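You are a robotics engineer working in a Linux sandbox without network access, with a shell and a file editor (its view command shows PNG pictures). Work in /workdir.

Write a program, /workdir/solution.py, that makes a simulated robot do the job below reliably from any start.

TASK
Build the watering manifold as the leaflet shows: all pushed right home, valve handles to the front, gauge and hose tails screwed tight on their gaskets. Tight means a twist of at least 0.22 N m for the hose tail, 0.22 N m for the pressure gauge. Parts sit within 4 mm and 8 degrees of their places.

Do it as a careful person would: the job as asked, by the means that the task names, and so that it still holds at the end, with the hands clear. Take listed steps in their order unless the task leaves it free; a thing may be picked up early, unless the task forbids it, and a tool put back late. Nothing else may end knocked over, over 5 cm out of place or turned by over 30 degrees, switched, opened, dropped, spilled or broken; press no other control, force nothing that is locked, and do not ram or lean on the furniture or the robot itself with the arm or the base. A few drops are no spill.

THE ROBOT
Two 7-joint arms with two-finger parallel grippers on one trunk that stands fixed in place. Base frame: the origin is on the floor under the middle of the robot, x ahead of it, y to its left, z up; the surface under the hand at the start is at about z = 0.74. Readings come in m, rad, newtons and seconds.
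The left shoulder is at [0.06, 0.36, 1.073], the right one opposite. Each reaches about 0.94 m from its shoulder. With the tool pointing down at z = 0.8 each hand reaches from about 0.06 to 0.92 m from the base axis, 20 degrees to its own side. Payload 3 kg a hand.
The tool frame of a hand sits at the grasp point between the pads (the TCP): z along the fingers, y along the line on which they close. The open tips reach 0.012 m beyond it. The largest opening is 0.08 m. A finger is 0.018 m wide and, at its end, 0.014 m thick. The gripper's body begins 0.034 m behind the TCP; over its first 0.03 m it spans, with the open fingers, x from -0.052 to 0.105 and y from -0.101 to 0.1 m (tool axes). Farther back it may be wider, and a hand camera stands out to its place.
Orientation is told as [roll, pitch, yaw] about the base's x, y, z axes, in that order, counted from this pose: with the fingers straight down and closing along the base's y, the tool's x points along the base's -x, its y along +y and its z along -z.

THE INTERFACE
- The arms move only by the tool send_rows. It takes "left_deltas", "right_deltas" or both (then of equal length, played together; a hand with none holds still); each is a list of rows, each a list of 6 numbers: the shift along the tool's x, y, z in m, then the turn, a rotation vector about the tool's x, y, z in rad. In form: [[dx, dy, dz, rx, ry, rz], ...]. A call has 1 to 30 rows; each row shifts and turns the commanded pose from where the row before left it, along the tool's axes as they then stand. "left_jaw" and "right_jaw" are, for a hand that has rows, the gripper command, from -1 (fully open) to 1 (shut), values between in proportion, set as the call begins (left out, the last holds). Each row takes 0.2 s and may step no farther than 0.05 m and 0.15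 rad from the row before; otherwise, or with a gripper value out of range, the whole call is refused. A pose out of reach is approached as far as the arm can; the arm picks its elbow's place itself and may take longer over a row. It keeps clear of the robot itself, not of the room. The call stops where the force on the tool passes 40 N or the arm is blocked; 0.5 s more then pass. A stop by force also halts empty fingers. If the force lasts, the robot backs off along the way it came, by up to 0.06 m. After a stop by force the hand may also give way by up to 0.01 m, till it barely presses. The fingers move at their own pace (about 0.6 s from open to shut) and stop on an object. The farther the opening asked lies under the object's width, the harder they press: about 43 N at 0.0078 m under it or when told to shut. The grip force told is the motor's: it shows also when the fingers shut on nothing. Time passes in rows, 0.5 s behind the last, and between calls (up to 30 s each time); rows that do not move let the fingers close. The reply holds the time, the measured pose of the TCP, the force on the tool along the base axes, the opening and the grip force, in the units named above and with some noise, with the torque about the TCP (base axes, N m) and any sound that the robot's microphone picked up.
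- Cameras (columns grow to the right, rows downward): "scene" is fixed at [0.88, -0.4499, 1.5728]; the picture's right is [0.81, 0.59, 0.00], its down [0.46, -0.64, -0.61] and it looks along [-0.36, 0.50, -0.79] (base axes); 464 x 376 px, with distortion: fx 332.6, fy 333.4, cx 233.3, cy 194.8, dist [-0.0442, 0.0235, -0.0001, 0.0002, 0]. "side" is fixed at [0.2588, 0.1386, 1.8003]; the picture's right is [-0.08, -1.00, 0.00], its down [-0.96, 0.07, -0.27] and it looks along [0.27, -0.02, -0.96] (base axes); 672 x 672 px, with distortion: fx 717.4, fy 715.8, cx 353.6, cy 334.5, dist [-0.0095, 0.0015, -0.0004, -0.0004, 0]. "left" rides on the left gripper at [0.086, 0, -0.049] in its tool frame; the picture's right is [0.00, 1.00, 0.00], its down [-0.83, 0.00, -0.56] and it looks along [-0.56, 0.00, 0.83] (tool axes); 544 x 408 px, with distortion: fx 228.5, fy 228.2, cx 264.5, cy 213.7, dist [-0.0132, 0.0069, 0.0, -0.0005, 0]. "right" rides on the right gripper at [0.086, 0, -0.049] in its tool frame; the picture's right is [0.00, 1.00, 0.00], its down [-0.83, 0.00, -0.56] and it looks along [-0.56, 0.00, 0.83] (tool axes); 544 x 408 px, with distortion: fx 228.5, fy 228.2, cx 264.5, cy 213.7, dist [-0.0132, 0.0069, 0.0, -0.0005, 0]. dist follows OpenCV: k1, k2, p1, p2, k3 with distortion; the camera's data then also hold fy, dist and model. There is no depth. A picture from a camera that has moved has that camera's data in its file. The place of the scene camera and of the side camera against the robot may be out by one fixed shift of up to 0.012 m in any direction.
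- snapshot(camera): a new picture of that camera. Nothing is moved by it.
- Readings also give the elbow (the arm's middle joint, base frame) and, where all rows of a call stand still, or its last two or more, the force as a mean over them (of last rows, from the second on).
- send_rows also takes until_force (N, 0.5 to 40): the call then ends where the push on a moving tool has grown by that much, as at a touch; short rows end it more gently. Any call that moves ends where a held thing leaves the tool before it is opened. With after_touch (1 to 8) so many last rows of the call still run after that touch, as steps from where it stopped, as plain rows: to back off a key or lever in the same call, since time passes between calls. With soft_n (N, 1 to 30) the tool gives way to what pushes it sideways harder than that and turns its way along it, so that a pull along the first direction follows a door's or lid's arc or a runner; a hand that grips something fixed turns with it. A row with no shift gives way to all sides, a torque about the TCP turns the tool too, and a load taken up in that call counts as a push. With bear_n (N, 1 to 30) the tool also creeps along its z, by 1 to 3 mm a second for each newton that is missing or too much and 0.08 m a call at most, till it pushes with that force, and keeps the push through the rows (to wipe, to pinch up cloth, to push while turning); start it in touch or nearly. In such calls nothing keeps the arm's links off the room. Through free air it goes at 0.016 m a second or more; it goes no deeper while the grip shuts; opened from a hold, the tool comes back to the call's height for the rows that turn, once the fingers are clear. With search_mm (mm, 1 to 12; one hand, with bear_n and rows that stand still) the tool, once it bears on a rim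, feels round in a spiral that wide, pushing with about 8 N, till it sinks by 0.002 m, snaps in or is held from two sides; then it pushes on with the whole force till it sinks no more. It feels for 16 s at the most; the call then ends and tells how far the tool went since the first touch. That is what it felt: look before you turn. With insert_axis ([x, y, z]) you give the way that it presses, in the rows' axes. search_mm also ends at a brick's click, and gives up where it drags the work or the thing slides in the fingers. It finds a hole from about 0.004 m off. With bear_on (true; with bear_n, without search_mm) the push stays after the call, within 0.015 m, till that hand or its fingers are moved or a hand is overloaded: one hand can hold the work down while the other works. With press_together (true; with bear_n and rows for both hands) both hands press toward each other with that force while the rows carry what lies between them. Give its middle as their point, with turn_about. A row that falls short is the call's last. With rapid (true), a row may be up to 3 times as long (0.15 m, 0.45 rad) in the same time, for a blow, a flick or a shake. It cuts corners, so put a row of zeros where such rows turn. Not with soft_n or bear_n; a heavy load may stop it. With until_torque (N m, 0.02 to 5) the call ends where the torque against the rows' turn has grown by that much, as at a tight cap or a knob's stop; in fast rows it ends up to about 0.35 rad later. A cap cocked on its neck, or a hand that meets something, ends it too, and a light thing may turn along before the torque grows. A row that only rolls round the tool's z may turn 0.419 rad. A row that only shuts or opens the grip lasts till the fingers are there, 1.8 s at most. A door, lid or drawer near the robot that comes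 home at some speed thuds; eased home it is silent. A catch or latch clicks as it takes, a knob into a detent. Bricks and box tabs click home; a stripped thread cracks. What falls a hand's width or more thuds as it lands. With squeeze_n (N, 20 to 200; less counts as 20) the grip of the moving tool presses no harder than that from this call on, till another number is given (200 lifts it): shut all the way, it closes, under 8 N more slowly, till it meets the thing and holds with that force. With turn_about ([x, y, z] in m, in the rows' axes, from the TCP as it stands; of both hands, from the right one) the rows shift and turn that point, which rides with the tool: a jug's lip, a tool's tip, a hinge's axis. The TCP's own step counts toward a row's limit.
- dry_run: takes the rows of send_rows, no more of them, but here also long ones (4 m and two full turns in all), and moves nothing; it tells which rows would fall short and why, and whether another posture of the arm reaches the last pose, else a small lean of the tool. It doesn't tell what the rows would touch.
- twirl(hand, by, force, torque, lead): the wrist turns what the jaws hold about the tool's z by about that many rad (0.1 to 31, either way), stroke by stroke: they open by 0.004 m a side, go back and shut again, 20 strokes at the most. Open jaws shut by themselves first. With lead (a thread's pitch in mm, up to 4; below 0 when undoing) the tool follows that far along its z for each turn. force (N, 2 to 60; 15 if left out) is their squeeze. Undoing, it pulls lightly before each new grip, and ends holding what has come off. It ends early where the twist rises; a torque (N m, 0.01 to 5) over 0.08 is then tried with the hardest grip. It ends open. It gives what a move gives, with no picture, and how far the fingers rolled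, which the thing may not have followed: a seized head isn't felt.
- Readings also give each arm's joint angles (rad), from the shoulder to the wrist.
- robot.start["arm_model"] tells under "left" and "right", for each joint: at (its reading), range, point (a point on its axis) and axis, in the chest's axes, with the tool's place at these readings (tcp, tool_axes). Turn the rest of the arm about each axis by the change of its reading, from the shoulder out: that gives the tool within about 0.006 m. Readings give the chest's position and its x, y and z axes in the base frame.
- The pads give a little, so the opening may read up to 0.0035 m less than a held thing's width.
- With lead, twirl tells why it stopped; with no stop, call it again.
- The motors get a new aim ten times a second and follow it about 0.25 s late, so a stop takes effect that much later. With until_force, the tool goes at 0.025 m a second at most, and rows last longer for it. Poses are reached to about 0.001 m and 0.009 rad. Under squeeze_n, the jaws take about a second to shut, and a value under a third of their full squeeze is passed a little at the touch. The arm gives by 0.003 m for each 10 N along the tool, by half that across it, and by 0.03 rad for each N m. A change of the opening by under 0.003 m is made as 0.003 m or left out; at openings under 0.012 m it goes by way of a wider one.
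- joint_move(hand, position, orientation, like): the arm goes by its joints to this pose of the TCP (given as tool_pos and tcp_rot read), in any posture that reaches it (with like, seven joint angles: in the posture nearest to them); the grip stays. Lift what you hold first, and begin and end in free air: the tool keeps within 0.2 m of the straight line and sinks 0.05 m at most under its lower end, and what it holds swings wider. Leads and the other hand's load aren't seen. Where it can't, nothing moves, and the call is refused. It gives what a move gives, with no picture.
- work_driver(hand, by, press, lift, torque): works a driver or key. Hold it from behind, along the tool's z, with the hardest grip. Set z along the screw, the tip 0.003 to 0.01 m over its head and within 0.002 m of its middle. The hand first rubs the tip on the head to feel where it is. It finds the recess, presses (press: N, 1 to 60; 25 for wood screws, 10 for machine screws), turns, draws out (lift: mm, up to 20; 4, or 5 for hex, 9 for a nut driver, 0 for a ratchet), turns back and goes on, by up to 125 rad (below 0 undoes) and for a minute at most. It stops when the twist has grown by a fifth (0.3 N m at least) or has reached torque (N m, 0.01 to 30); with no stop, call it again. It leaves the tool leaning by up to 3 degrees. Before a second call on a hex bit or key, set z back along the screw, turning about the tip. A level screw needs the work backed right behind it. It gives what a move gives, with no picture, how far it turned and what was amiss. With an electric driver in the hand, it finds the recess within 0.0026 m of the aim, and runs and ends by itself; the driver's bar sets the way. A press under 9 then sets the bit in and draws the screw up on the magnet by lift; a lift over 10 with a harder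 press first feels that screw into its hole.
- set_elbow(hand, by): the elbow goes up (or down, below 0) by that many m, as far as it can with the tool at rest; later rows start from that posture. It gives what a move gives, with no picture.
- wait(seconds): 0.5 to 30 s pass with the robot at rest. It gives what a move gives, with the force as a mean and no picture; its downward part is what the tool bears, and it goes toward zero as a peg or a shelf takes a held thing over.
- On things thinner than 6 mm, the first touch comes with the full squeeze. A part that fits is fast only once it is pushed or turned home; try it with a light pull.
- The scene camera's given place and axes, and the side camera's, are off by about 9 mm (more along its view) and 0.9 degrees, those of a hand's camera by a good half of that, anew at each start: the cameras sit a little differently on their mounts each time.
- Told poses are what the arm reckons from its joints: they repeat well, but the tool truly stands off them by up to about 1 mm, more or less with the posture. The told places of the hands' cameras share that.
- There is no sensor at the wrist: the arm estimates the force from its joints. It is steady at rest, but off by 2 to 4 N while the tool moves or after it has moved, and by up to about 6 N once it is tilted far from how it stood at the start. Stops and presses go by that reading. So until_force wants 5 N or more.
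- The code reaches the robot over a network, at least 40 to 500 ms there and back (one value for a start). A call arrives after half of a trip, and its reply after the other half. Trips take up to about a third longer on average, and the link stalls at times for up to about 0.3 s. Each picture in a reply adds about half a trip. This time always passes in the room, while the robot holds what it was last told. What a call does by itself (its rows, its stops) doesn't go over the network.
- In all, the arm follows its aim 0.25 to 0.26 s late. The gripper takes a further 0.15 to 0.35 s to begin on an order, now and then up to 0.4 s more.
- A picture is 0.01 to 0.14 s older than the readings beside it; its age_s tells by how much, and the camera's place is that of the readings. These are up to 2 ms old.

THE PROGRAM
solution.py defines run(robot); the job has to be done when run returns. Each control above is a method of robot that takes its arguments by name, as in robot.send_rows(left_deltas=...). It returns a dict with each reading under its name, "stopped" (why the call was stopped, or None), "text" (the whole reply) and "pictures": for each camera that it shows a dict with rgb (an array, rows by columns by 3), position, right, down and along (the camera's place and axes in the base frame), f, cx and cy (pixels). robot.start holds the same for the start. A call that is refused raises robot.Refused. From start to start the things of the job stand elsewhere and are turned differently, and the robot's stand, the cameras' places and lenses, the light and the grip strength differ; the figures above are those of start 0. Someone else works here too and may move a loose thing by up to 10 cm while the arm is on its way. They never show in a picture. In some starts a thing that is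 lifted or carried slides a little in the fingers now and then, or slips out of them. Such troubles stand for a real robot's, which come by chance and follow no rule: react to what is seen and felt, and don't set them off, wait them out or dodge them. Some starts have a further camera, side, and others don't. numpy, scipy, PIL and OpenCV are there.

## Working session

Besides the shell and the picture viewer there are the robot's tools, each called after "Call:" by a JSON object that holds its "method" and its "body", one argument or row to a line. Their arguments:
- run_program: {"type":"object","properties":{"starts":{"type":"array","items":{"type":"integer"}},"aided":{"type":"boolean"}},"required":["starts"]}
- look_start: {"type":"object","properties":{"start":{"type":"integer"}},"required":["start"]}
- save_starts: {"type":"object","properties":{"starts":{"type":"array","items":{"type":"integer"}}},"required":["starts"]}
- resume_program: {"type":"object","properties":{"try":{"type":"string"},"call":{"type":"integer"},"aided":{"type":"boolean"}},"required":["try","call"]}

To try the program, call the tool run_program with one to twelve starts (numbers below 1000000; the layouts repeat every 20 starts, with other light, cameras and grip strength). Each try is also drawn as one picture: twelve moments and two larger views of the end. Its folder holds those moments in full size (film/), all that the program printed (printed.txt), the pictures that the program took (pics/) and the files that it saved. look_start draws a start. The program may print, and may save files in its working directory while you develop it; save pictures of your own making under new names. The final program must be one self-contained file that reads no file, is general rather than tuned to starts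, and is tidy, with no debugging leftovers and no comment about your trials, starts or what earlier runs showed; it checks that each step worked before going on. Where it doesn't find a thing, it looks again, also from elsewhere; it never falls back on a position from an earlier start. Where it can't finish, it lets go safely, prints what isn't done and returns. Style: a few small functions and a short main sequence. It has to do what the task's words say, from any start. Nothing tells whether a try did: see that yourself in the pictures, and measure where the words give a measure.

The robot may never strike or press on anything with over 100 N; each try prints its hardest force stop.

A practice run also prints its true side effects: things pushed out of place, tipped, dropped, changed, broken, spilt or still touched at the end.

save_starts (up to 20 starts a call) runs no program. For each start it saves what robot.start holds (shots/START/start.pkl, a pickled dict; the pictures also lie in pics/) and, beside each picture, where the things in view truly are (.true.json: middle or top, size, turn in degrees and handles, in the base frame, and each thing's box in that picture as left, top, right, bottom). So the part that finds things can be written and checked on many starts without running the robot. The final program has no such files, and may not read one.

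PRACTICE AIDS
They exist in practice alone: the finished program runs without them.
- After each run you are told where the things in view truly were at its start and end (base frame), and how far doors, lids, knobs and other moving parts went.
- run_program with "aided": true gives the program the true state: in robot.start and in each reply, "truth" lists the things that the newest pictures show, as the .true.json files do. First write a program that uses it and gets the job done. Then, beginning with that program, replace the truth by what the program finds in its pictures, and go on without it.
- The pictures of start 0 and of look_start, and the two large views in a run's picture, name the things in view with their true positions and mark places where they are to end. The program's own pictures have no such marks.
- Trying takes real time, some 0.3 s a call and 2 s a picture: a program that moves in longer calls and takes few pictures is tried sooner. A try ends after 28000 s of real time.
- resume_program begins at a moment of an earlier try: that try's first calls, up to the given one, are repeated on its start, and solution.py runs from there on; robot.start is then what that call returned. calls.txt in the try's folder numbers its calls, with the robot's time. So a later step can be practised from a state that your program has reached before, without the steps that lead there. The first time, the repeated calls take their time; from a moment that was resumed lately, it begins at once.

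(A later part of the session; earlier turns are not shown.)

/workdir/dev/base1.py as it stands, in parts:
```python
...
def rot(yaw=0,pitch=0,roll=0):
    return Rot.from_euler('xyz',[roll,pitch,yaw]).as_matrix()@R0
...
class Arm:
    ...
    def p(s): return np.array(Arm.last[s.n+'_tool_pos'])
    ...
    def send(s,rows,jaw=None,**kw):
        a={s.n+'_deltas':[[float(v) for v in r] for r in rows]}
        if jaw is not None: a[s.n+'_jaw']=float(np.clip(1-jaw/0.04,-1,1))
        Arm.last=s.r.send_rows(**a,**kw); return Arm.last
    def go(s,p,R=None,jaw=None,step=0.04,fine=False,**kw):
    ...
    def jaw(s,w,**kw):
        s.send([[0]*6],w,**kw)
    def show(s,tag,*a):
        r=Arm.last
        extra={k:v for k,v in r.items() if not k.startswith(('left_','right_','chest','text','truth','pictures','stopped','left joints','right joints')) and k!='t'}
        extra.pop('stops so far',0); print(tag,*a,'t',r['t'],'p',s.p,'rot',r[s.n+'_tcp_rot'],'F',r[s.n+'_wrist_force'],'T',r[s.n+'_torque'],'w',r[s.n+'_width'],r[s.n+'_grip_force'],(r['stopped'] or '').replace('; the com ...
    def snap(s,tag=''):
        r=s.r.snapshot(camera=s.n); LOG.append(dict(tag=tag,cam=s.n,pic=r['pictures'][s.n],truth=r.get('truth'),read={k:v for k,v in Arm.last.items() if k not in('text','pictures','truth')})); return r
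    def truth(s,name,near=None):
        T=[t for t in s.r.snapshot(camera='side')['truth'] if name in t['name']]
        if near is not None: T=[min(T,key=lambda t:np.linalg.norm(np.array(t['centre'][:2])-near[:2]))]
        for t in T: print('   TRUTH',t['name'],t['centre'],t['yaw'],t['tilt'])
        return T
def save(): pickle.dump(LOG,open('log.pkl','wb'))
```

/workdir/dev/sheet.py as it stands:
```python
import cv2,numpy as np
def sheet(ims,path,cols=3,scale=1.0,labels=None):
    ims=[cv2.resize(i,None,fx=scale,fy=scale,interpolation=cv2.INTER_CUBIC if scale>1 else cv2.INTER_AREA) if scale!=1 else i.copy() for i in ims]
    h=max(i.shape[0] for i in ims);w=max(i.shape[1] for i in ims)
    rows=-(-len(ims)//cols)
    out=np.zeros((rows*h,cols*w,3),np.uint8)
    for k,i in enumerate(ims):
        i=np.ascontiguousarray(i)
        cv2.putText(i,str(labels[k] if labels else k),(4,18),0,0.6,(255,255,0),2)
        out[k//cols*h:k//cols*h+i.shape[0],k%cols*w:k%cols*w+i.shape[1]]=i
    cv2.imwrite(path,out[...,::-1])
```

View /workdir/v/a.png

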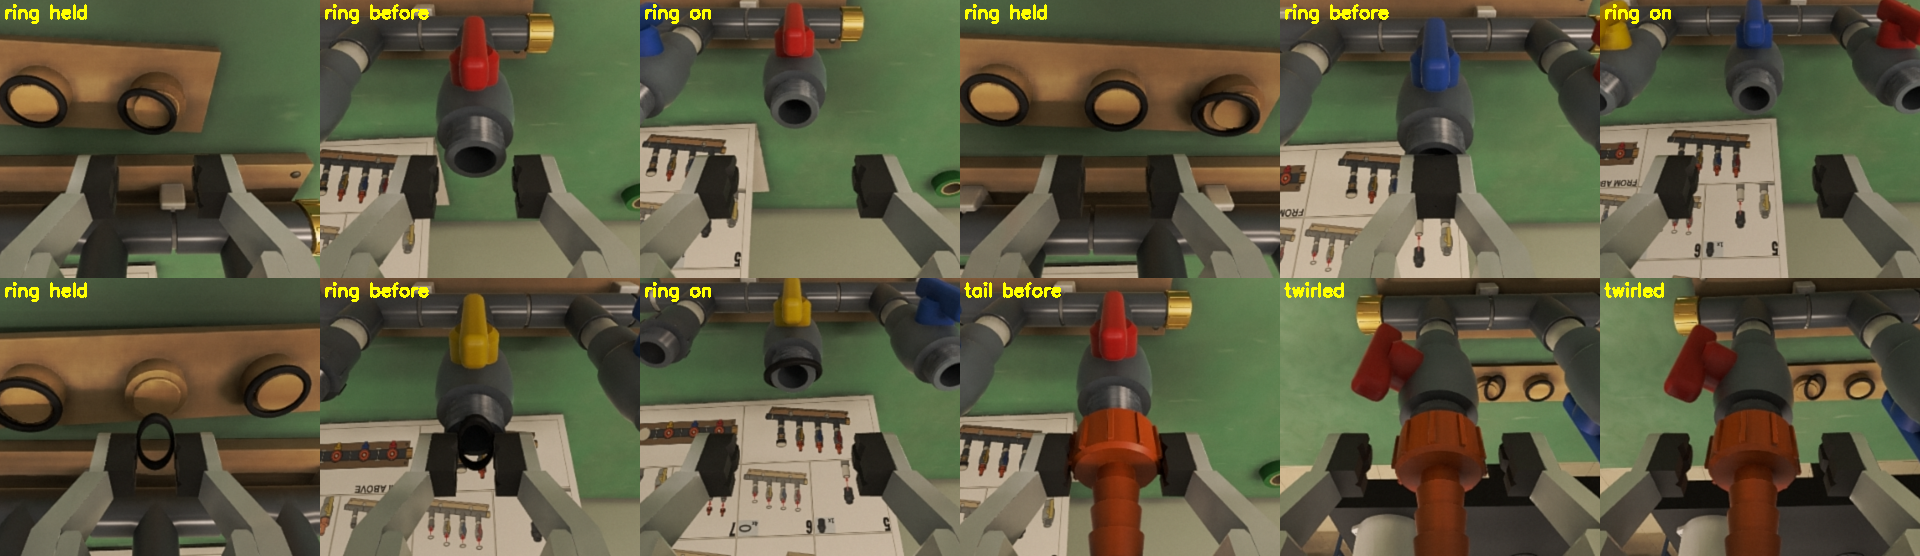

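```bash
cd /workdir; cat dev/base1.py - > solution.py <<'E'
MX=0.618; SY=[-0.0425+0.095*k for k in (3,2,1,0)]
def run(robot):
    L=Arm(robot,'left');A=Arm(robot,'right'); Arm.last=robot.wait(seconds=0.5)
    A.go([0.45,-0.3,1.05])
    G=[(0.5162,0.181),(0.5115,0.116),(0.5068,0.051),(0.5022,-0.014)]
    for k,(z,w) in enumerate([(0.7712,0.031),(0.770,0.031),(0.7705,0.029),(0.767,0.030)]):
        c=np.r_[G[k],z]; R=rot(0)
        L.go([0.5,G[k][1],1.0],R,jaw=0.044); L.go(c+UP*0.03,R,fine=True); L.go(c,R,fine=True); 
        L.jaw(w); L.show('ring',z,w); L.snap('closed');L.truth('gasket',c)
        for i in range(3):
            L.send([[0,0,-0.001,0,0,0]]*2); L.show('up'); L.truth('gasket',c)
        L.go(c+UP*0.04,step=0.01); L.snap('ring held'); L.show('lifted'); t=L.truth('gasket',c)[0]
        if t['centre'][2]<0.78: continue
        dz=L.p[2]-t['centre'][2]
        L.go(c+UP*0.2); e=np.array([MX,SY[k],(0.917 if k<3 else 0.891)+0.002+dz+0.003]); R=rot(0 if k<3 else -1.57); L.go(e+UP*0.03,R); L.go(e,R,fine=True); L.snap('ring before'); L.truth('gasket',e)
        for i in range(3):
            L.send([[0,0,0.002,0,0,0]]); L.show('step');L.truth('gasket',e)
        L.jaw(0.044); L.truth('gasket',e); L.go(L.p+UP*0.05); L.snap('ring on'); L.truth('gasket',e)
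    save()
E
```

```text
(no output)
```

Call:
{"method": "resume_program", "body": {
  "try": "runs/007_start0",
  "call": 237,
  "aided": true
}}

```text
start 0: the program ran to its end; ended at 398 s after 94 calls; force stops 1, the hardest at 40 N; side effects: mf rests tipped; picture: runs/010_start0/film.png
truly, at the start (base frame, m): white riser middle [0.524, 0.283, 0.775], turned 79.0 degrees; red outlet valve middle [0.756, 0.37, 0.778], turned -83.0 degrees; black gasket middle [0.516, 0.181, 0.761], turned -94.0 degrees; white riser middle [0.669, 0.391, 0.775], turned -35.0 degrees; blue outlet valve middle [0.533, 0.436, 0.778], turned -83.0 degrees; black gasket middle [0.512, 0.116, 0.761], turned -94.0 degrees; white riser middle [0.672, 0.279, 0.775], turned 74.0 degrees; yellow outlet valve middle [0.404, 0.283, 0.778], turned -81.0 degrees; black gasket middle [0.507, 0.051, 0.761], turned -94.0 degrees; white riser middle [0.492, 0.377, 0.775], turned -22.0 degrees; threaded adaptor middle [0.702, -0.305, 0.765], turned -90.0 degrees; black gasket middle [0.502, -0.014, 0.761], turned -94.0 degrees; grey stop end middle [0.461, -0.094, 0.754], turned 76.0 degrees; hose tail middle [0.392, 0.045, 0.761], turned -66.0 degrees; hose tail middle [0.528, -0.115, 0.761], turned -66.0 degrees; hose tail middle [0.396, -0.062, 0.761], turned -96.0 degrees
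truly, at the end (base frame, m): red outlet valve middle [0.607, 0.242, 0.879], turned -89.0 degrees; black gasket middle [0.812, -0.063, 0.766], turned -75.0 degrees; white riser middle [0.618, 0.052, 0.83], turned -30.0 degrees; blue outlet valve middle [0.607, 0.148, 0.879], turned -92.0 degrees; black gasket middle [0.793, -0.076, 0.755], turned 20.0 degrees; white riser middle [0.618, 0.242, 0.83], turned 75.0 degrees; yellow outlet valve middle [0.607, 0.052, 0.879], turned -90.0 degrees; black gasket middle [0.795, -0.115, 0.742], turned 100.0 degrees; white riser middle [0.618, -0.042, 0.83], turned -19.0 degrees; threaded adaptor middle [0.617, -0.042, 0.866], turned 0.0 degrees; black gasket middle [0.79, -0.158, 0.742], turned -48.0 degrees; grey stop end middle [0.618, -0.108, 0.776], turned 0.0 degrees; hose tail middle [0.392, 0.045, 0.761], turned -66.0 degrees; hose tail middle [0.528, -0.115, 0.761], turned -66.0 degrees; hose tail middle [0.396, -0.062, 0.761], turned -96.0 degrees; pressure gauge middle [0.524, -0.2, 0.762], turned 14.0 degrees
.0505 0.7746] rot [0.004, 0.002, 0.004] F [0.1, -1.1, -1.1] T [0.14, -0.04, 0.2] w 0.0282 0.1 stopped in row 1 (left hand): the held thing left the tool [sync] 
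   TRUTH black gasket [0.506, 0.059, 0.759] -92.0 33
lifted t 372.7 p [0.5063 0.0509 0.8108] rot [0.004, 0.003, 0.004] F [0.5, 0.0, -2.2] T [0.03, 0.01, -0.03] w 0.0282 0.1  
   TRUTH black gasket [0.506, 0.059, 0.759] -92.0 32
ring 0.767 0.03 t 382.4 p [ 0.5022 -0.0145  0.7669] rot [0.005, 0.002, 0.003] F [1.1, 1.0, 1.6] T [0.1, 0.13, 0.03] w 0.0313 16.9  
   TRUTH black gasket [0.502, -0.005, 0.761] -98.0 43
up t 383.5 p [ 0.5018 -0.0143  0.7675] rot [0.003, 0.002, 0.002] F [1.9, 0.4, -2.8] T [-0.02, 0.11, -0.02] w 0.0313 16.8  
   TRUTH black gasket [0.502, -0.005, 0.762] -98.0 44
up t 384.6 p [ 0.5022 -0.0144  0.7704] rot [0.0, 0.002, 0.002] F [1.8, 0.5, -4.2] T [-0.09, 0.09, -0.04] w 0.0313 16.9  
   TRUTH black gasket [0.502, -0.005, 0.764] -97.0 44
up t 385.6 p [ 0.5022 -0.0144  0.7724] rot [0.0, 0.002, 0.0] F [1.6, 0.3, -4.7] T [-0.1, 0.08, -0.06] w 0.0313 16.1  
   TRUTH black gasket [0.503, -0.005, 0.765] -96.0 36
lifted t 387.1 p [ 0.5018 -0.0138  0.8061] rot [-0.002, 0.003, 0.002] F [1.4, 0.5, -4.1] T [-0.29, 0.03, -0.07] w 0.0313 16.8  
   TRUTH black gasket [0.503, -0.004, 0.798] -94.0 38
GO [ 0.618  -0.0425  0.9341] t 392.0 p [ 0.6184 -0.0424  0.934 ] rot [0.0, 0.004, -1.574] F [1.1, 0.2, 0.1] T [-0.11, 0.07, 0.1] w 0.0273 0.0 stopped in row 12 (left hand): the held thing left the tool [sync] {'heard': 'thud'}
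GO [ 0.618  -0.0425  0.9041] t 392.7 p [ 0.625  -0.0433  0.92  ] rot [0.03, -0.009, -1.569] F [11.4, 0.3, 24.5] T [-0.01, -0.56, 0.16] w 0.0319 5.9  
   TRUTH black gasket [0.793, -0.076, 0.755] 20.0 56
step t 393.6 p [ 0.625  -0.0434  0.9197] rot [0.035, -0.009, -1.569] F [12.2, 0.4, 26.0] T [0.03, -0.61, 0.17] w 0.0319 6.7  
   TRUTH black gasket [0.793, -0.076, 0.755] 20.0 56
step t 394.5 p [ 0.6254 -0.0435  0.9191] rot [0.039, -0.009, -1.569] F [11.0, 1.6, 29.0] T [0.02, -0.65, 0.2] w 0.0319 6.0  
   TRUTH black gasket [0.793, -0.076, 0.755] 20.0 56
step t 395.3 p [ 0.6256 -0.0435  0.9186] rot [0.042, -0.01, -1.571] F [12.1, 0.7, 32.1] T [0.01, -0.69, 0.17] w 0.0319 6.4  
   TRUTH black gasket [0.793, -0.076, 0.755] 20.0 57
   TRUTH black gasket [0.793, -0.076, 0.755] 20.0 57
GO [ 0.6253 -0.0443  0.9696] t 398.3 p [ 0.62   -0.0425  0.9474] rot [0.0, -0.003, -1.571] F [-0.2, -1.0, -1.5] T [0.04, -0.2, 0.11] w 0.0443 0.0  
   TRUTH black gasket [0.793, -0.076, 0.755] 20.0 57
```

```bash
cd /workdir; d=$(ls -d runs/* | tail -1); echo $d; sed 's/rot \[[^]]*\]//; s/T \[[^]]*\]//' $d/printed.txt | cut -c1-200 | awk '/TRUTH/{printf " | %s %s %s tilt %s", $4,$5,$6,$8; next}{printf "\n%s",$0}'; python3 -c "
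import sys; sys.path.insert(0,'dev')
from sheet import *; import pickle
L=pickle.load(open('$d/log.pkl','rb'))
sheet([l['pic']['rgb'][190:350,170:370] for l in L[:16]],'v/a.png',4,2.3,[l['tag'] for l in L])"
```

```text
runs/010_start0

ring 0.7712 0.031 t 339.6 p [0.5163 0.1814 0.7712]  F [-0.1, -0.3, -0.3]  w 0.0335 11.9   | [0.516, 0.182, 0.761] tilt 1
up t 340.7 p [0.516  0.1812 0.7724]  F [0.1, 0.4, -1.5]  w 0.0329 8.2   | [0.516, 0.182, 0.762] tilt 1
up t 341.6 p [0.5162 0.1814 0.7746]  F [-0.1, 1.1, -1.8]  w 0.031 0.8 stopped in row 2 (left hand): the held thing left the tool [sync]  | [0.516, 0.182, 0.762] tilt 3
up t 342.7 p [0.5161 0.1814 0.7766]  F [-0.3, 1.1, -1.3]  w 0.0307 0.2   | [0.516, 0.182, 0.761] tilt 0
lifted t 344.3 p [0.5157 0.1809 0.8113]  F [1.0, 1.1, -2.7]  w 0.0307 0.1   | [0.516, 0.182, 0.761] tilt 0
ring 0.77 0.031 t 353.0 p [0.5118 0.1171 0.7698]  F [1.1, -1.7, -0.7]  w 0.0335 11.5   | [0.512, 0.117, 0.761] tilt 0
up t 354.6 p [0.5119 0.1169 0.7722]  F [1.3, -1.4, -1.2]  w 0.0329 10.4   | [0.512, 0.117, 0.761] tilt 1
up t 355.9 p [0.5121 0.1172 0.7742]  F [0.7, -0.6, 1.2]  w 0.0285 0.0 stopped in row 2 (left hand): the held thing left the tool [sync]  | [0.513, 0.13, 0.76] tilt 38
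up t 356.9 p [0.5117 0.1175 0.7761]  F [0.7, -0.1, -0.3]  w 0.0313 0.0   | [0.513, 0.131, 0.759] tilt 35
lifted t 358.5 p [0.5116 0.1167 0.8101]  F [0.2, 1.2, -1.8]  w 0.0313 0.1   | [0.513, 0.131, 0.759] tilt 35
ring 0.7705 0.029 t 367.9 p [0.5072 0.0504 0.7704]  F [-0.4, 0.2, -0.9]  w 0.0332 21.2   | [0.506, 0.051, 0.761] tilt 0
up t 369.1 p [0.507  0.0504 0.7722]  F [-0.1, 0.0, -1.8]  w 0.0313 12.5   | [0.506, 0.051, 0.762] tilt 1
up t 370.7 p [0.5067 0.0504 0.7746]  F [0.2, -1.3, -1.2]  w 0.0282 0.1 stopped in row 2 (left hand): the force on the tool passed its limit at 40 N (the readings are from after the stop) [sync]  | [0.506, 0.058, 0.759] tilt 36
up t 371.1 p [0.5067 0.0505 0.7746]  F [0.1, -1.1, -1.1]  w 0.0282 0.1 stopped in row 1 (left hand): the held thing left the tool [sync]  | [0.506, 0.059, 0.759] tilt 33
lifted t 372.7 p [0.5063 0.0509 0.8108]  F [0.5, 0.0, -2.2]  w 0.0282 0.1   | [0.506, 0.059, 0.759] tilt 32
ring 0.767 0.03 t 382.4 p [ 0.5022 -0.0145  0.7669]  F [1.1, 1.0, 1.6]  w 0.0313 16.9   | [0.502, -0.005, 0.761] tilt 43
up t 383.5 p [ 0.5018 -0.0143  0.7675]  F [1.9, 0.4, -2.8]  w 0.0313 16.8   | [0.502, -0.005, 0.762] tilt 44
up t 384.6 p [ 0.5022 -0.0144  0.7704]  F [1.8, 0.5, -4.2]  w 0.0313 16.9   | [0.502, -0.005, 0.764] tilt 44
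up t 385.6 p [ 0.5022 -0.0144  0.7724]  F [1.6, 0.3, -4.7]  w 0.0313 16.1   | [0.503, -0.005, 0.765] tilt 36
lifted t 387.1 p [ 0.5018 -0.0138  0.8061]  F [1.4, 0.5, -4.1]  w 0.0313 16.8   | [0.503, -0.004, 0.798] tilt 38
GO [ 0.618  -0.0425  0.9341] t 392.0 p [ 0.6184 -0.0424  0.934 ]  F [1.1, 0.2, 0.1]  w 0.0273 0.0 stopped in row 12 (left hand): the held thing left the tool [sync] {'heard': 'thud'}
GO [ 0.618  -0.0425  0.9041] t 392.7 p [ 0.625  -0.0433  0.92  ]  F [11.4, 0.3, 24.5]  w 0.0319 5.9   | [0.793, -0.076, 0.755] tilt 56
step t 393.6 p [ 0.625  -0.0434  0.9197]  F [12.2, 0.4, 26.0]  w 0.0319 6.7   | [0.793, -0.076, 0.755] tilt 56
step t 394.5 p [ 0.6254 -0.0435  0.9191]  F [11.0, 1.6, 29.0]  w 0.0319 6.0   | [0.793, -0.076, 0.755] tilt 56
step t 395.3 p [ 0.6256 -0.0435  0.9186]  F [12.1, 0.7, 32.1]  w 0.0319 6.4   | [0.793, -0.076, 0.755] tilt 57 | [0.793, -0.076, 0.755] tilt 57
GO [ 0.6253 -0.0443  0.9696] t 398.3 p [ 0.62   -0.0425  0.9474]  F [-0.2, -1.0, -1.5]  w 0.0443 0.0   | [0.793, -0.076, 0.755] tilt 57
```

View /workdir/v/a.png

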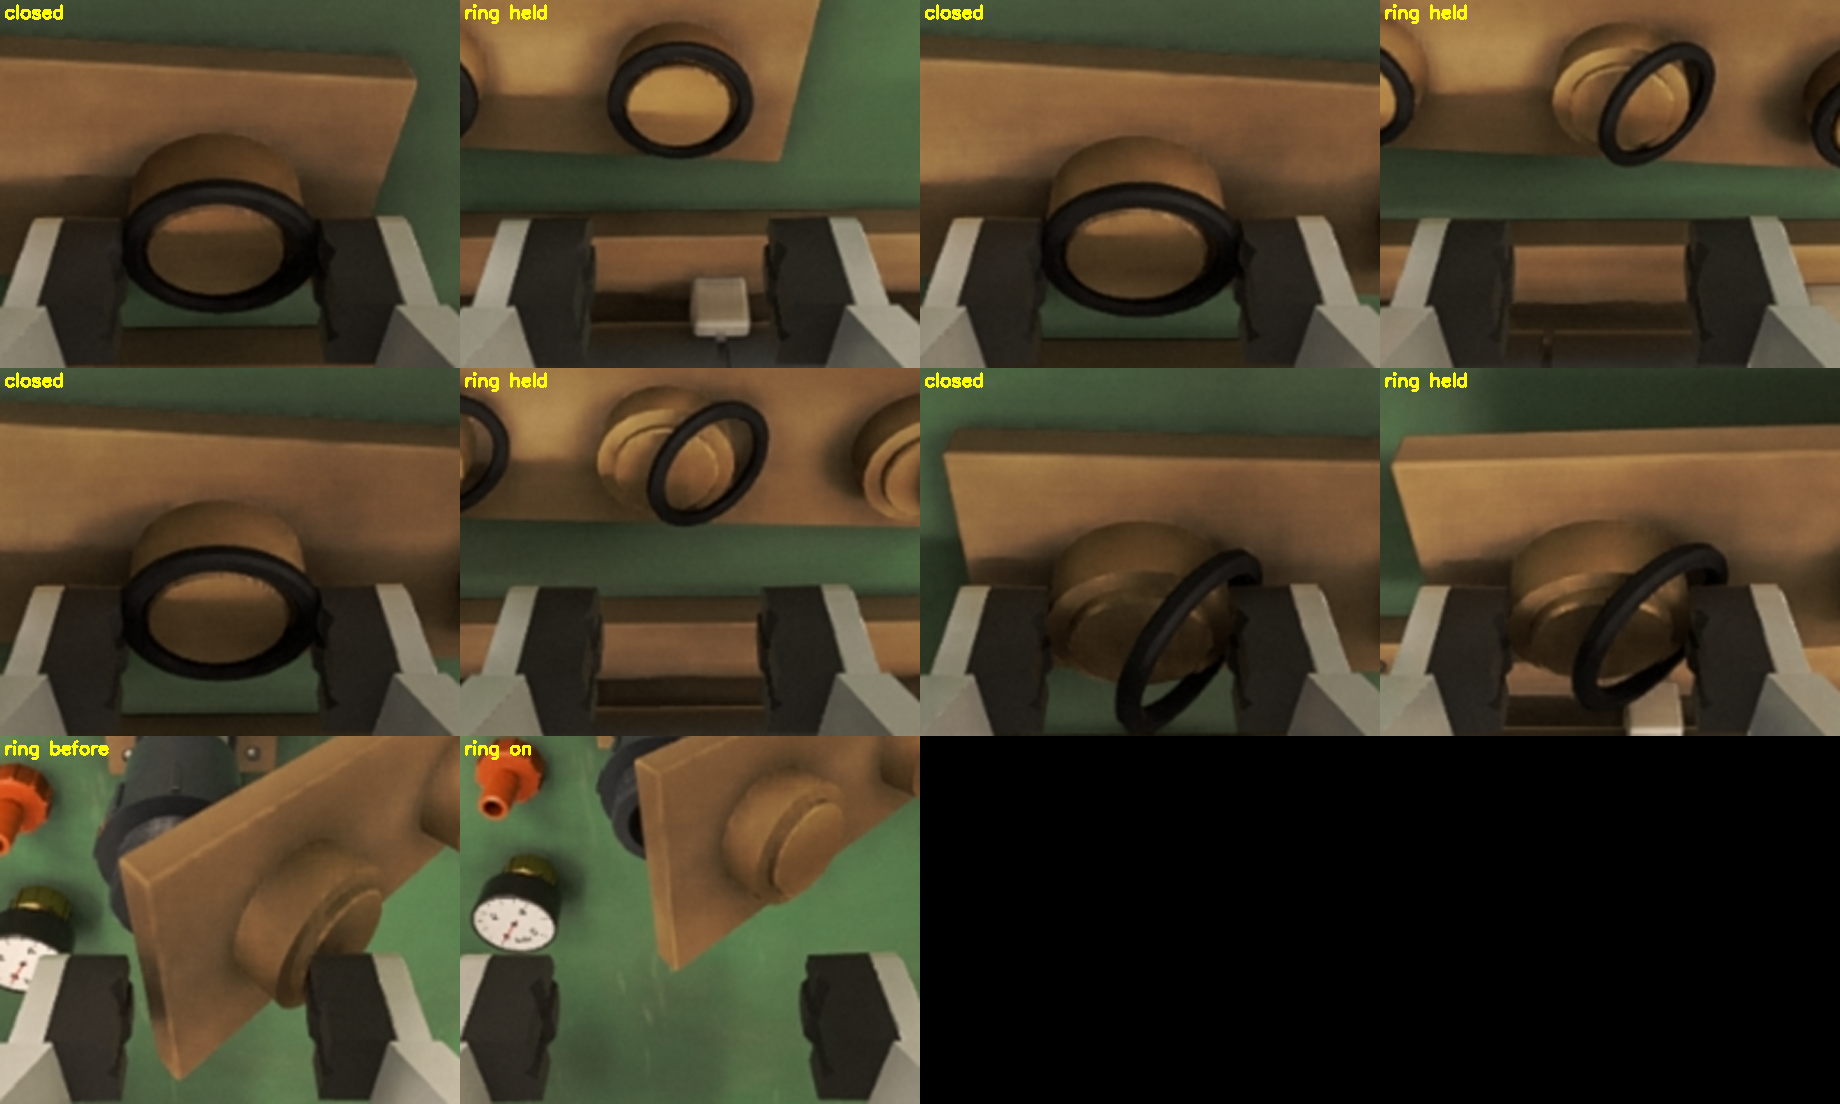

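```bash
cd /workdir; cat dev/base1.py - > solution.py <<'E'
def run(robot):
    L=Arm(robot,'left');A=Arm(robot,'right'); Arm.last=robot.wait(seconds=0.5)
    A.go([0.45,-0.3,1.05])
    G=[(0.5162,0.181),(0.5115,0.116),(0.5068,0.051),(0.5022,-0.014)]
    for k,(z,w) in enumerate([(0.767,0.0325),(0.764,0.0325),(0.761,0.032),(0.766,0.031)]):
        t=[t for t in robot.snapshot(camera='side')['truth'] if 'gasket' in t['name']]; t=min(t,key=lambda t:np.linalg.norm(np.array(t['centre'][:2])-G[k]))
        c=np.r_[t['centre'][:2],z]; R=rot(0)
        L.go([0.5,G[k][1],0.85],R,jaw=0.044); L.go(c+UP*0.03,R,fine=True); L.go(c,R,fine=True); 
        L.jaw(w); L.show('ring',z,w); L.snap('closed');L.truth('gasket',c)
        for i in range(5):
            L.send([[0,0,-0.001,0,0,0]]*2); L.show('up'); L.truth('gasket',c)
        L.go(c+UP*0.04,step=0.01); L.snap('ring held'); L.show('lifted'); t=L.truth('gasket',c)[0]
        if t['centre'][2]<0.78: continue
        L.go(c+UP*0.2); L.go([0.33,0.15+0.05*k,0.9],rot(1.0)); L.go([0.33,0.15+0.05*k,0.756],rot(0)); L.snap('carried'); L.show('carried'); L.truth('gasket',L.p); L.jaw(0.044); L.go(L.p+UP*0.1)
    save()
E
cat > dev/pr.sh <<'E'
d=$(ls -d runs/* | tail -1); echo $d; sed 's/rot \[[^]]*\]//; s/T \[[^]]*\]//' $d/printed.txt | cut -c1-250 | awk '/TRUTH/{n=NF; printf " | %s %s %s yaw %s tilt %s", $(n-4),$(n-3),$(n-2),$(n-1),$n; next}{printf "\n%s",$0}'
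E
```

```text
(no output)
```

Call:
{"method": "run_program", "body": {
  "starts": [0],
  "aided": true
}}

```text
start 0: the program ran to its end; ended at 58 s after 94 calls; force stops 2, the hardest at 40 N; side effects: none; picture: runs/011_start0/film.png
truly, at the start (base frame, m): white riser middle [0.524, 0.283, 0.775], turned 79.0 degrees; red outlet valve middle [0.756, 0.37, 0.778], turned -83.0 degrees; black gasket middle [0.516, 0.181, 0.761], turned -94.0 degrees; white riser middle [0.669, 0.391, 0.775], turned -35.0 degrees; blue outlet valve middle [0.533, 0.436, 0.778], turned -83.0 degrees; black gasket middle [0.512, 0.116, 0.761], turned -94.0 degrees; white riser middle [0.672, 0.279, 0.775], turned 74.0 degrees; yellow outlet valve middle [0.404, 0.283, 0.778], turned -81.0 degrees; black gasket middle [0.507, 0.051, 0.761], turned -94.0 degrees; white riser middle [0.492, 0.377, 0.775], turned -22.0 degrees; threaded adaptor middle [0.702, -0.305, 0.765], turned -90.0 degrees; black gasket middle [0.502, -0.014, 0.761], turned -94.0 degrees; grey stop end middle [0.461, -0.094, 0.754], turned 76.0 degrees; hose tail middle [0.392, 0.045, 0.761], turned -66.0 degrees; hose tail middle [0.528, -0.115, 0.761], turned -66.0 degrees; hose tail middle [0.396, -0.062, 0.761], turned -96.0 degrees
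truly, at the end (base frame, m): white riser middle [0.524, 0.283, 0.775], turned 79.0 degrees; red outlet valve middle [0.756, 0.37, 0.778], turned -83.0 degrees; black gasket middle [0.516, 0.182, 0.761], turned -94.0 degrees; white riser middle [0.669, 0.391, 0.775], turned -35.0 degrees; blue outlet valve middle [0.533, 0.436, 0.778], turned -83.0 degrees; black gasket middle [0.512, 0.117, 0.761], turned -92.0 degrees; white riser middle [0.672, 0.279, 0.775], turned 74.0 degrees; yellow outlet valve middle [0.404, 0.283, 0.778], turned -81.0 degrees; black gasket middle [0.507, 0.053, 0.761], turned -86.0 degrees; white riser middle [0.492, 0.377, 0.775], turned -22.0 degrees; threaded adaptor middle [0.702, -0.305, 0.765], turned -90.0 degrees; black gasket middle [0.502, -0.013, 0.761], turned -91.0 degrees; grey stop end middle [0.461, -0.094, 0.754], turned 76.0 degrees; hose tail middle [0.392, 0.045, 0.761], turned -66.0 degrees; hose tail middle [0.528, -0.115, 0.761], turned -66.0 degrees; hose tail middle [0.396, -0.062, 0.761], turned -96.0 degrees
.507, 0.052, 0.761] -94.0 0
up t 38.2 p [0.5056 0.0512 0.7654] rot [0.004, 0.01, 0.002] F [0.5, -0.5, -1.8] T [0.06, -0.01, -0.03] w 0.0322 1.8  
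   TRUTH black gasket [0.507, 0.052, 0.761] -94.0 0
up t 39.3 p [0.5055 0.0513 0.7666] rot [0.004, 0.01, 0.002] F [0.4, -0.1, -2.2] T [0.1, -0.06, -0.08] w 0.0332 4.5  
   TRUTH black gasket [0.507, 0.052, 0.761] -93.0 1
up t 40.3 p [0.5057 0.0511 0.7691] rot [0.004, 0.01, 0.0] F [0.4, -0.2, -1.7] T [0.08, -0.03, -0.1] w 0.0322 1.5  
   TRUTH black gasket [0.507, 0.052, 0.761] -93.0 0
up t 41.4 p [0.5057 0.0512 0.7705] rot [0.004, 0.01, 0.002] F [1.0, 0.3, -1.9] T [0.07, 0.05, -0.15] w 0.0332 5.3  
   TRUTH black gasket [0.507, 0.052, 0.761] -93.0 0
GO [0.507 0.051 0.801] t 42.3 p [0.5063 0.0506 0.7901] rot [0.004, 0.009, 0.0] F [1.7, 0.0, -2.1] T [0.08, 0.24, -0.18] w 0.0319 0.1 stopped in row 3 (left hand): the held thing left the tool [sync] 
lifted t 42.3 p [0.5063 0.0506 0.7901] rot [0.004, 0.009, 0.0] F [1.7, 0.0, -2.1] T [0.08, 0.24, -0.18] w 0.0319 0.1 stopped in row 3 (left hand): the held thing left the tool [sync] 
   TRUTH black gasket [0.507, 0.052, 0.761] -86.0 0
ring 0.766 0.031 t 49.5 p [ 0.5023 -0.0123  0.7666] rot [0.0, -0.003, 0.0] F [1.3, -1.0, -0.3] T [0.06, 0.05, -0.05] w 0.0335 12.1  
   TRUTH black gasket [0.502, -0.012, 0.761] -93.0 1
up t 50.5 p [ 0.5023 -0.0125  0.7677] rot [0.0, -0.003, 0.0] F [1.4, -0.3, -1.3] T [0.03, 0.05, -0.06] w 0.0325 7.6  
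   TRUTH black gasket [0.502, -0.012, 0.761] -93.0 1
up t 52.1 p [ 0.5023 -0.0125  0.7696] rot [0.0, -0.003, 0.0] F [1.4, -0.1, -2.0] T [0.03, 0.02, -0.09] w 0.0332 9.9  
   TRUTH black gasket [0.502, -0.012, 0.761] -93.0 0
up t 53.8 p [ 0.5022 -0.0125  0.7723] rot [-0.002, -0.003, -0.002] F [1.5, -0.9, -2.1] T [0.12, 0.02, -0.12] w 0.0332 11.5  
   TRUTH black gasket [0.502, -0.012, 0.762] -93.0 0
up t 54.8 p [ 0.5025 -0.0125  0.7735] rot [-0.002, -0.003, -0.002] F [1.9, -1.0, -1.9] T [0.1, 0.06, -0.1] w 0.0322 6.4 stopped in row 2 (left hand): the held thing left the tool [sync] 
   TRUTH black gasket [0.502, -0.012, 0.761] -92.0 0
up t 55.8 p [ 0.5026 -0.0128  0.7754] rot [-0.002, -0.003, -0.002] F [1.1, -0.5, -1.5] T [0.14, 0.0, -0.13] w 0.0307 0.1 stopped in row 2 (left hand): the held thing left the tool [sync] 
   TRUTH black gasket [0.502, -0.013, 0.761] -91.0 0
lifted t 57.3 p [ 0.5021 -0.0124  0.8054] rot [0.0, -0.003, 0.0] F [1.3, 0.5, -2.3] T [-0.12, 0.09, -0.11] w 0.0307 0.1  
   TRUTH black gasket [0.502, -0.013, 0.761] -91.0 0
```

```bash
cd /workdir; sh dev/pr.sh;d=$(ls -d runs/* | tail -1); python3 -c "
import sys; sys.path.insert(0,'dev')
from sheet import *; import pickle
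L=pickle.load(open('$d/log.pkl','rb'))
sheet([l['pic']['rgb'][210:370,170:370] for l in L[:16]],'v/a.png',6,1.6,[l['tag'] for l in L])"
```

```text
runs/011_start0

GO [0.516 0.181 0.767] t 8.8 p [0.5157 0.1811 0.7759]  F [0.9, -0.2, 1.9]  w 0.044 0.0 stopped in row 1 (left hand): the force on the tool passed its limit at 40 N (the readings are from after the stop) [sync] 
ring 0.767 0.0325 t 9.8 p [0.5149 0.181  0.776 ]  F [1.8, 0.5, 0.1]  w 0.0319 0.1   | [0.516, 0.181, 0.761] yaw -94.0 tilt 0
up t 10.9 p [0.5154 0.1812 0.7775]  F [0.6, 0.4, -1.1]  w 0.0319 0.0   | [0.516, 0.181, 0.761] yaw -94.0 tilt 0
up t 12.0 p [0.5151 0.1813 0.7794]  F [0.5, -0.7, -1.6]  w 0.0319 0.0   | [0.516, 0.181, 0.761] yaw -94.0 tilt 0
up t 13.0 p [0.5154 0.1814 0.7821]  F [0.9, -0.2, -1.9]  w 0.0319 0.1   | [0.516, 0.181, 0.761] yaw -94.0 tilt 0
up t 14.0 p [0.515  0.1812 0.7833]  F [0.5, -0.2, -1.7]  w 0.0319 0.0   | [0.516, 0.181, 0.761] yaw -94.0 tilt 0
up t 15.1 p [0.5152 0.1812 0.7855]  F [1.2, -0.1, -2.1]  w 0.0319 0.1   | [0.516, 0.181, 0.761] yaw -94.0 tilt 0
lifted t 16.3 p [0.5162 0.1802 0.8072]  F [0.3, 0.5, -2.5]  w 0.0319 0.0   | [0.516, 0.181, 0.761] yaw -94.0 tilt 0
ring 0.764 0.0325 t 23.3 p [0.5122 0.1161 0.7639]  F [0.1, 0.2, 0.1]  w 0.0338 8.3   | [0.512, 0.116, 0.761] yaw -94.0 tilt 0
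up t 24.3 p [0.5118 0.1158 0.7659]  F [0.4, 0.3, -1.2]  w 0.0322 1.3 stopped in row 2 (left hand): the held thing left the tool [sync]  | [0.511, 0.116, 0.761] yaw -94.0 tilt 0
up t 25.3 p [0.512  0.1156 0.7682]  F [-0.1, 0.1, -1.0]  w 0.0325 2.9   | [0.511, 0.116, 0.761] yaw -93.0 tilt 0
up t 26.4 p [0.5118 0.116  0.7699]  F [0.1, 0.2, -1.7]  w 0.0325 1.4   | [0.511, 0.116, 0.761] yaw -93.0 tilt 1
up t 27.3 p [0.512  0.1157 0.7722]  F [0.0, 0.3, -1.8]  w 0.0322 0.6 stopped in row 2 (left hand): the held thing left the tool [sync]  | [0.512, 0.116, 0.761] yaw -93.0 tilt 0
up t 28.4 p [0.5122 0.1157 0.7746]  F [-0.4, -0.1, -1.0]  w 0.0322 1.4   | [0.512, 0.116, 0.761] yaw -92.0 tilt 0
lifted t 30.1 p [0.5118 0.1157 0.8035]  F [1.2, -0.1, -1.9]  w 0.0319 0.1   | [0.512, 0.116, 0.761] yaw -92.0 tilt 0
GO [0.507 0.051 0.761] t 35.2 p [0.5055 0.0515 0.7605]  F [0.6, 0.5, 0.6]  w 0.044 0.1 stopped in row 1 (left hand): the force on the tool passed its limit at 40 N (the readings are from after the stop) [sync] 
ring 0.761 0.032 t 36.1 p [0.5055 0.0515 0.7605]  F [1.3, -0.6, -0.5]  w 0.0341 9.6   | [0.507, 0.052, 0.761] yaw -94.0 tilt 0
up t 37.2 p [0.5056 0.0513 0.7628]  F [0.9, -0.8, -1.9]  w 0.0325 2.9   | [0.507, 0.052, 0.761] yaw -94.0 tilt 0
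up t 38.2 p [0.5056 0.0512 0.7654]  F [0.5, -0.5, -1.8]  w 0.0322 1.8   | [0.507, 0.052, 0.761] yaw -94.0 tilt 0
up t 39.3 p [0.5055 0.0513 0.7666]  F [0.4, -0.1, -2.2]  w 0.0332 4.5   | [0.507, 0.052, 0.761] yaw -93.0 tilt 1
up t 40.3 p [0.5057 0.0511 0.7691]  F [0.4, -0.2, -1.7]  w 0.0322 1.5   | [0.507, 0.052, 0.761] yaw -93.0 tilt 0
up t 41.4 p [0.5057 0.0512 0.7705]  F [1.0, 0.3, -1.9]  w 0.0332 5.3   | [0.507, 0.052, 0.761] yaw -93.0 tilt 0
GO [0.507 0.051 0.801] t 42.3 p [0.5063 0.0506 0.7901]  F [1.7, 0.0, -2.1]  w 0.0319 0.1 stopped in row 3 (left hand): the held thing left the tool [sync] 
lifted t 42.3 p [0.5063 0.0506 0.7901]  F [1.7, 0.0, -2.1]  w 0.0319 0.1 stopped in row 3 (left hand): the held thing left the tool [sync]  | [0.507, 0.052, 0.761] yaw -86.0 tilt 0
ring 0.766 0.031 t 49.5 p [ 0.5023 -0.0123  0.7666]  F [1.3, -1.0, -0.3]  w 0.0335 12.1   | [0.502, -0.012, 0.761] yaw -93.0 tilt 1
up t 50.5 p [ 0.5023 -0.0125  0.7677]  F [1.4, -0.3, -1.3]  w 0.0325 7.6   | [0.502, -0.012, 0.761] yaw -93.0 tilt 1
up t 52.1 p [ 0.5023 -0.0125  0.7696]  F [1.4, -0.1, -2.0]  w 0.0332 9.9   | [0.502, -0.012, 0.761] yaw -93.0 tilt 0
up t 53.8 p [ 0.5022 -0.0125  0.7723]  F [1.5, -0.9, -2.1]  w 0.0332 11.5   | [0.502, -0.012, 0.762] yaw -93.0 tilt 0
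up t 54.8 p [ 0.5025 -0.0125  0.7735]  F [1.9, -1.0, -1.9]  w 0.0322 6.4 stopped in row 2 (left hand): the held thing left the tool [sync]  | [0.502, -0.012, 0.761] yaw -92.0 tilt 0
up t 55.8 p [ 0.5026 -0.0128  0.7754]  F [1.1, -0.5, -1.5]  w 0.0307 0.1 stopped in row 2 (left hand): the held thing left the tool [sync]  | [0.502, -0.013, 0.761] yaw -91.0 tilt 0
lifted t 57.3 p [ 0.5021 -0.0124  0.8054]  F [1.3, 0.5, -2.3]  w 0.0307 0.1   | [0.502, -0.013, 0.761] yaw -91.0 tilt 0
```

View /workdir/v/a.png

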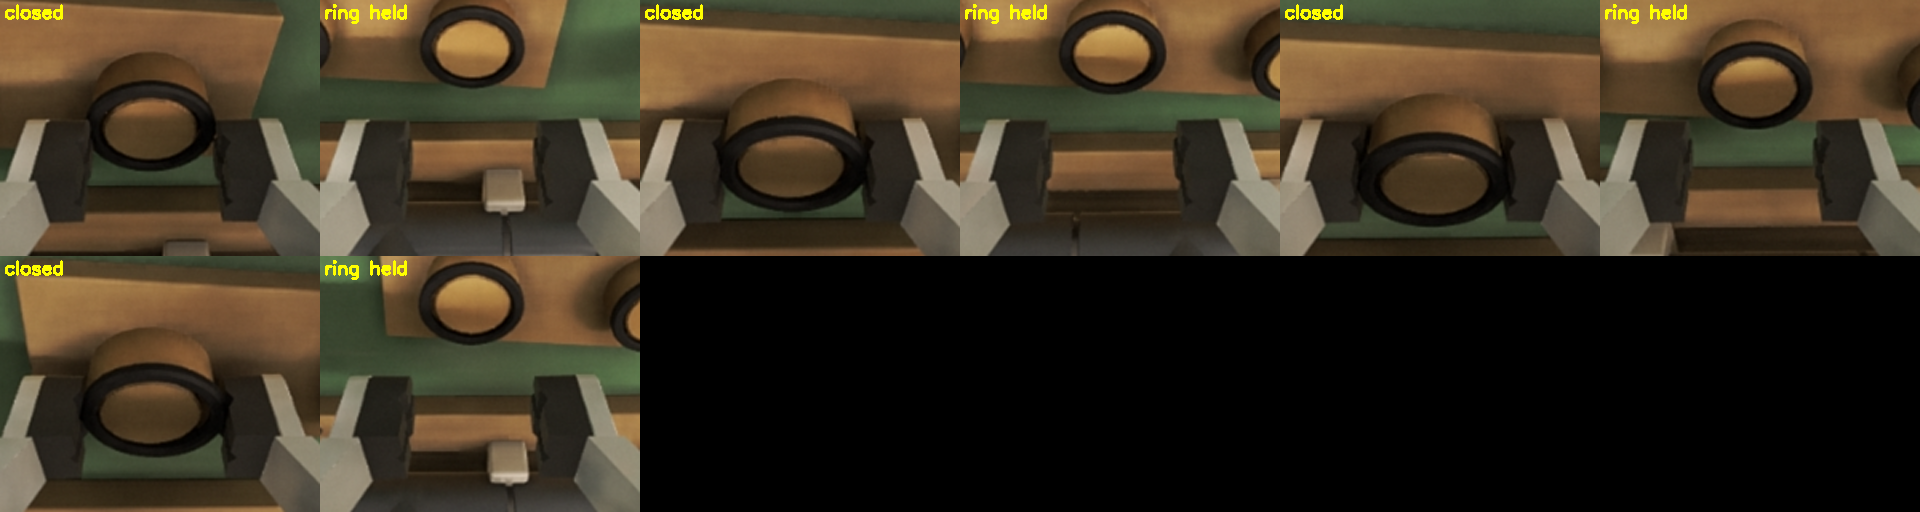

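```bash
cd /workdir; cat > dev/ringtest.py <<'E'
def run(robot):
    L=Arm(robot,'left');A=Arm(robot,'right'); Arm.last=robot.wait(seconds=0.5)
    A.go([0.45,-0.35,1.05])
    def rings(): return [t for t in robot.snapshot(camera='side')['truth'] if 'gasket' in t['name']]
    L.go([0.45,0.4,1.05])
    G=sorted([t['centre'][:2] for t in rings()],key=lambda c:-c[1]); yaw=np.arctan2(G[0][1]-G[3][1],G[0][0]-G[3][0])-np.pi/2
    for k,test in enumerate(TESTS):
        z,w,rows=test[:3]
        t=min(rings(),key=lambda t:np.linalg.norm(np.array(t['centre'][:2])-G[k]))
        c=np.r_[t['centre'][:2],z]; R=rot(yaw)
        L.go(c+UP*0.1,R,jaw=0.044); L.go(c+UP*0.02,R,fine=True); L.go(c,R,step=0.005,fine=True); 
        L.jaw(w); L.show('ring',z,w); L.snap('closed');L.truth('gasket',c)
        L.send([[0,0,-d,0,0,0] for d in rows],**(test[3] if len(test)>3 else {})); L.show('up'); L.snap('up'); t=L.truth('gasket',c)[0]
        if t['centre'][2]<0.765: L.jaw(0.044); L.go(c+UP*0.1); continue
        L.go(c+UP*0.2); L.go([0.33,0.2+0.05*k,0.9],rot(1.0)); L.go([0.33,0.2+0.05*k,0.86],rot(0)); L.snap('carried'); L.show('carried'); L.truth('gasket',L.p); L.jaw(0.044); L.go(L.p+UP*0.1)
    save()
E
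(cat dev/base1.py; echo "TESTS=[(0.764,0.031,[0.04]),(0.764,0.0325,[0.04]),(0.766,0.029,[0.04]),(0.764,0.0337,[0.002]*10)]"; cat dev/ringtest.py) > solution.py
cat > dev/pics.sh <<'E'
d=$(ls -d runs/* | tail -1); python3 -c "
import sys; sys.path.insert(0,'dev')
from sheet import *; import pickle
L=pickle.load(open('$d/log.pkl','rb'))
sheet([l['pic']['rgb'][${1:-210:370,170:370}] for l in L[:24]],'v/a.png',${2:-6},${3:-1.6},[l['tag'] for l in L])"
E
```

```text
(no output)
```

Call:
{"method": "run_program", "body": {
  "starts": [13],
  "aided": true
}}

```text
start 13: the program ran to its end; ended at 91 s after 73 calls; force stops 0; side effects: none; picture: runs/012_start13/film.png
truly, at the start (base frame, m): white riser middle [0.323, 0.193, 0.775], turned -66.0 degrees; red outlet valve middle [0.617, 0.327, 0.778], turned 158.0 degrees; black gasket middle [0.438, 0.149, 0.761], turned -88.0 degrees; white riser middle [0.347, 0.106, 0.775], turned -89.0 degrees; blue outlet valve middle [0.574, 0.406, 0.778], turned 93.0 degrees; black gasket middle [0.441, 0.084, 0.761], turned -88.0 degrees; white riser middle [0.405, 0.334, 0.775], turned 27.0 degrees; yellow outlet valve middle [0.455, 0.253, 0.778], turned -94.0 degrees; black gasket middle [0.443, 0.019, 0.761], turned -88.0 degrees; white riser middle [0.376, -0.196, 0.775], turned 93.0 degrees; threaded adaptor middle [0.756, -0.163, 0.765], turned -160.0 degrees; black gasket middle [0.445, -0.046, 0.761], turned -88.0 degrees; grey stop end middle [0.504, -0.326, 0.754], turned -51.0 degrees; hose tail middle [0.37, 0.02, 0.754], turned 57.0 degrees; hose tail middle [0.369, -0.084, 0.761], turned -67.0 degrees; hose tail middle [0.484, -0.195, 0.761], turned -113.0 degrees
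truly, at the end (base frame, m): white riser middle [0.323, 0.193, 0.775], turned -66.0 degrees; red outlet valve middle [0.617, 0.327, 0.778], turned 158.0 degrees; black gasket middle [0.426, 0.149, 0.759], turned -85.0 degrees; white riser middle [0.347, 0.106, 0.775], turned -89.0 degrees; blue outlet valve middle [0.574, 0.406, 0.778], turned 93.0 degrees; black gasket middle [0.439, 0.089, 0.761], turned -86.0 degrees; white riser middle [0.405, 0.334, 0.775], turned 27.0 degrees; yellow outlet valve middle [0.455, 0.253, 0.778], turned -94.0 degrees; black gasket middle [0.445, 0.013, 0.758], turned -91.0 degrees; white riser middle [0.376, -0.196, 0.775], turned 93.0 degrees; threaded adaptor middle [0.756, -0.163, 0.765], turned -160.0 degrees; black gasket middle [0.443, -0.039, 0.762], turned -90.0 degrees; grey stop end middle [0.504, -0.326, 0.754], turned -51.0 degrees; hose tail middle [0.37, 0.02, 0.754], turned 57.0 degrees; hose tail middle [0.369, -0.084, 0.761], turned -67.0 degrees; hose tail middle [0.484, -0.195, 0.761], turned -113.0 degrees
ring 0.764 0.031 t 18.2 p [0.4379 0.1488 0.7641] rot [0.004, 0.004, 0.035] F [0.4, -1.5, -0.6] T [0.3, 0.05, 0.12] w 0.0333 12.4  
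   TRUTH black gasket [0.438, 0.149, 0.761] -88.0 0
up t 20.7 p [0.4382 0.1487 0.8039] rot [0.0, 0.007, 0.037] F [-0.5, -1.1, -2.3] T [0.22, -0.16, 0.05] w 0.0213 0.2 stopped in row 1 (left hand): the held thing left the tool [sync] 
   TRUTH black gasket [0.439, 0.151, 0.761] -86.0 0
ring 0.764 0.0325 t 35.5 p [0.441  0.0832 0.7634] rot [-0.001, -0.002, 0.036] F [0.2, -0.1, -0.6] T [0.12, -0.1, 0.06] w 0.0336 4.6  
   TRUTH black gasket [0.441, 0.083, 0.761] -88.0 0
up t 37.9 p [0.4416 0.0837 0.8036] rot [-0.004, -0.002, 0.038] F [0.7, 0.3, -1.6] T [0.13, 0.01, -0.1] w 0.033 3.1 stopped in row 1 (left hand): the held thing left the tool [sync] 
   TRUTH black gasket [0.442, 0.083, 0.797] -88.0 0
GO [0.441 0.084 0.964] t 41.0 p [0.4412 0.0838 0.9569] rot [-0.004, 0.0, 0.038] F [1.3, -0.4, 0.0] T [0.27, -0.07, -0.08] w 0.0322 0.6 stopped in row 5 (left hand): the held thing left the tool [sync] 
carried t 46.3 p [0.3305 0.2503 0.86  ] rot [0.0, 0.0, 0.002] F [-0.3, -1.0, -0.1] T [0.15, -0.06, 0.19] w 0.0322 0.0  
   TRUTH black gasket [0.439, 0.149, 0.761] -86.0 0
ring 0.766 0.029 t 64.2 p [0.4428 0.0187 0.7659] rot [-0.003, 0.0, 0.042] F [0.3, -0.5, -0.4] T [-0.01, -0.04, 0.15] w 0.0333 21.9  
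   TRUTH black gasket [0.443, 0.019, 0.761] -88.0 0
up t 66.8 p [0.4433 0.0187 0.8063] rot [-0.002, -0.002, 0.042] F [0.5, -0.1, -0.7] T [0.1, 0.05, 0.12] w 0.0263 0.0 stopped in row 1 (left hand): the held thing left the tool [sync] 
   TRUTH black gasket [0.444, 0.009, 0.759] -87.0 33
ring 0.764 0.0337 t 82.0 p [ 0.4449 -0.0385  0.7627] rot [0.0, 0.0, 0.035] F [0.0, 0.8, 2.2] T [0.03, 0.04, 0.07] w 0.0358 4.9  
   TRUTH black gasket [0.443, -0.036, 0.767] -96.0 34
up t 86.1 p [ 0.4445 -0.0385  0.7822] rot [0.0, -0.002, 0.035] F [0.7, 0.0, -0.7] T [0.15, -0.04, 0.1] w 0.0333 0.1  
   TRUTH black gasket [0.443, -0.039, 0.762] -90.0 10
```

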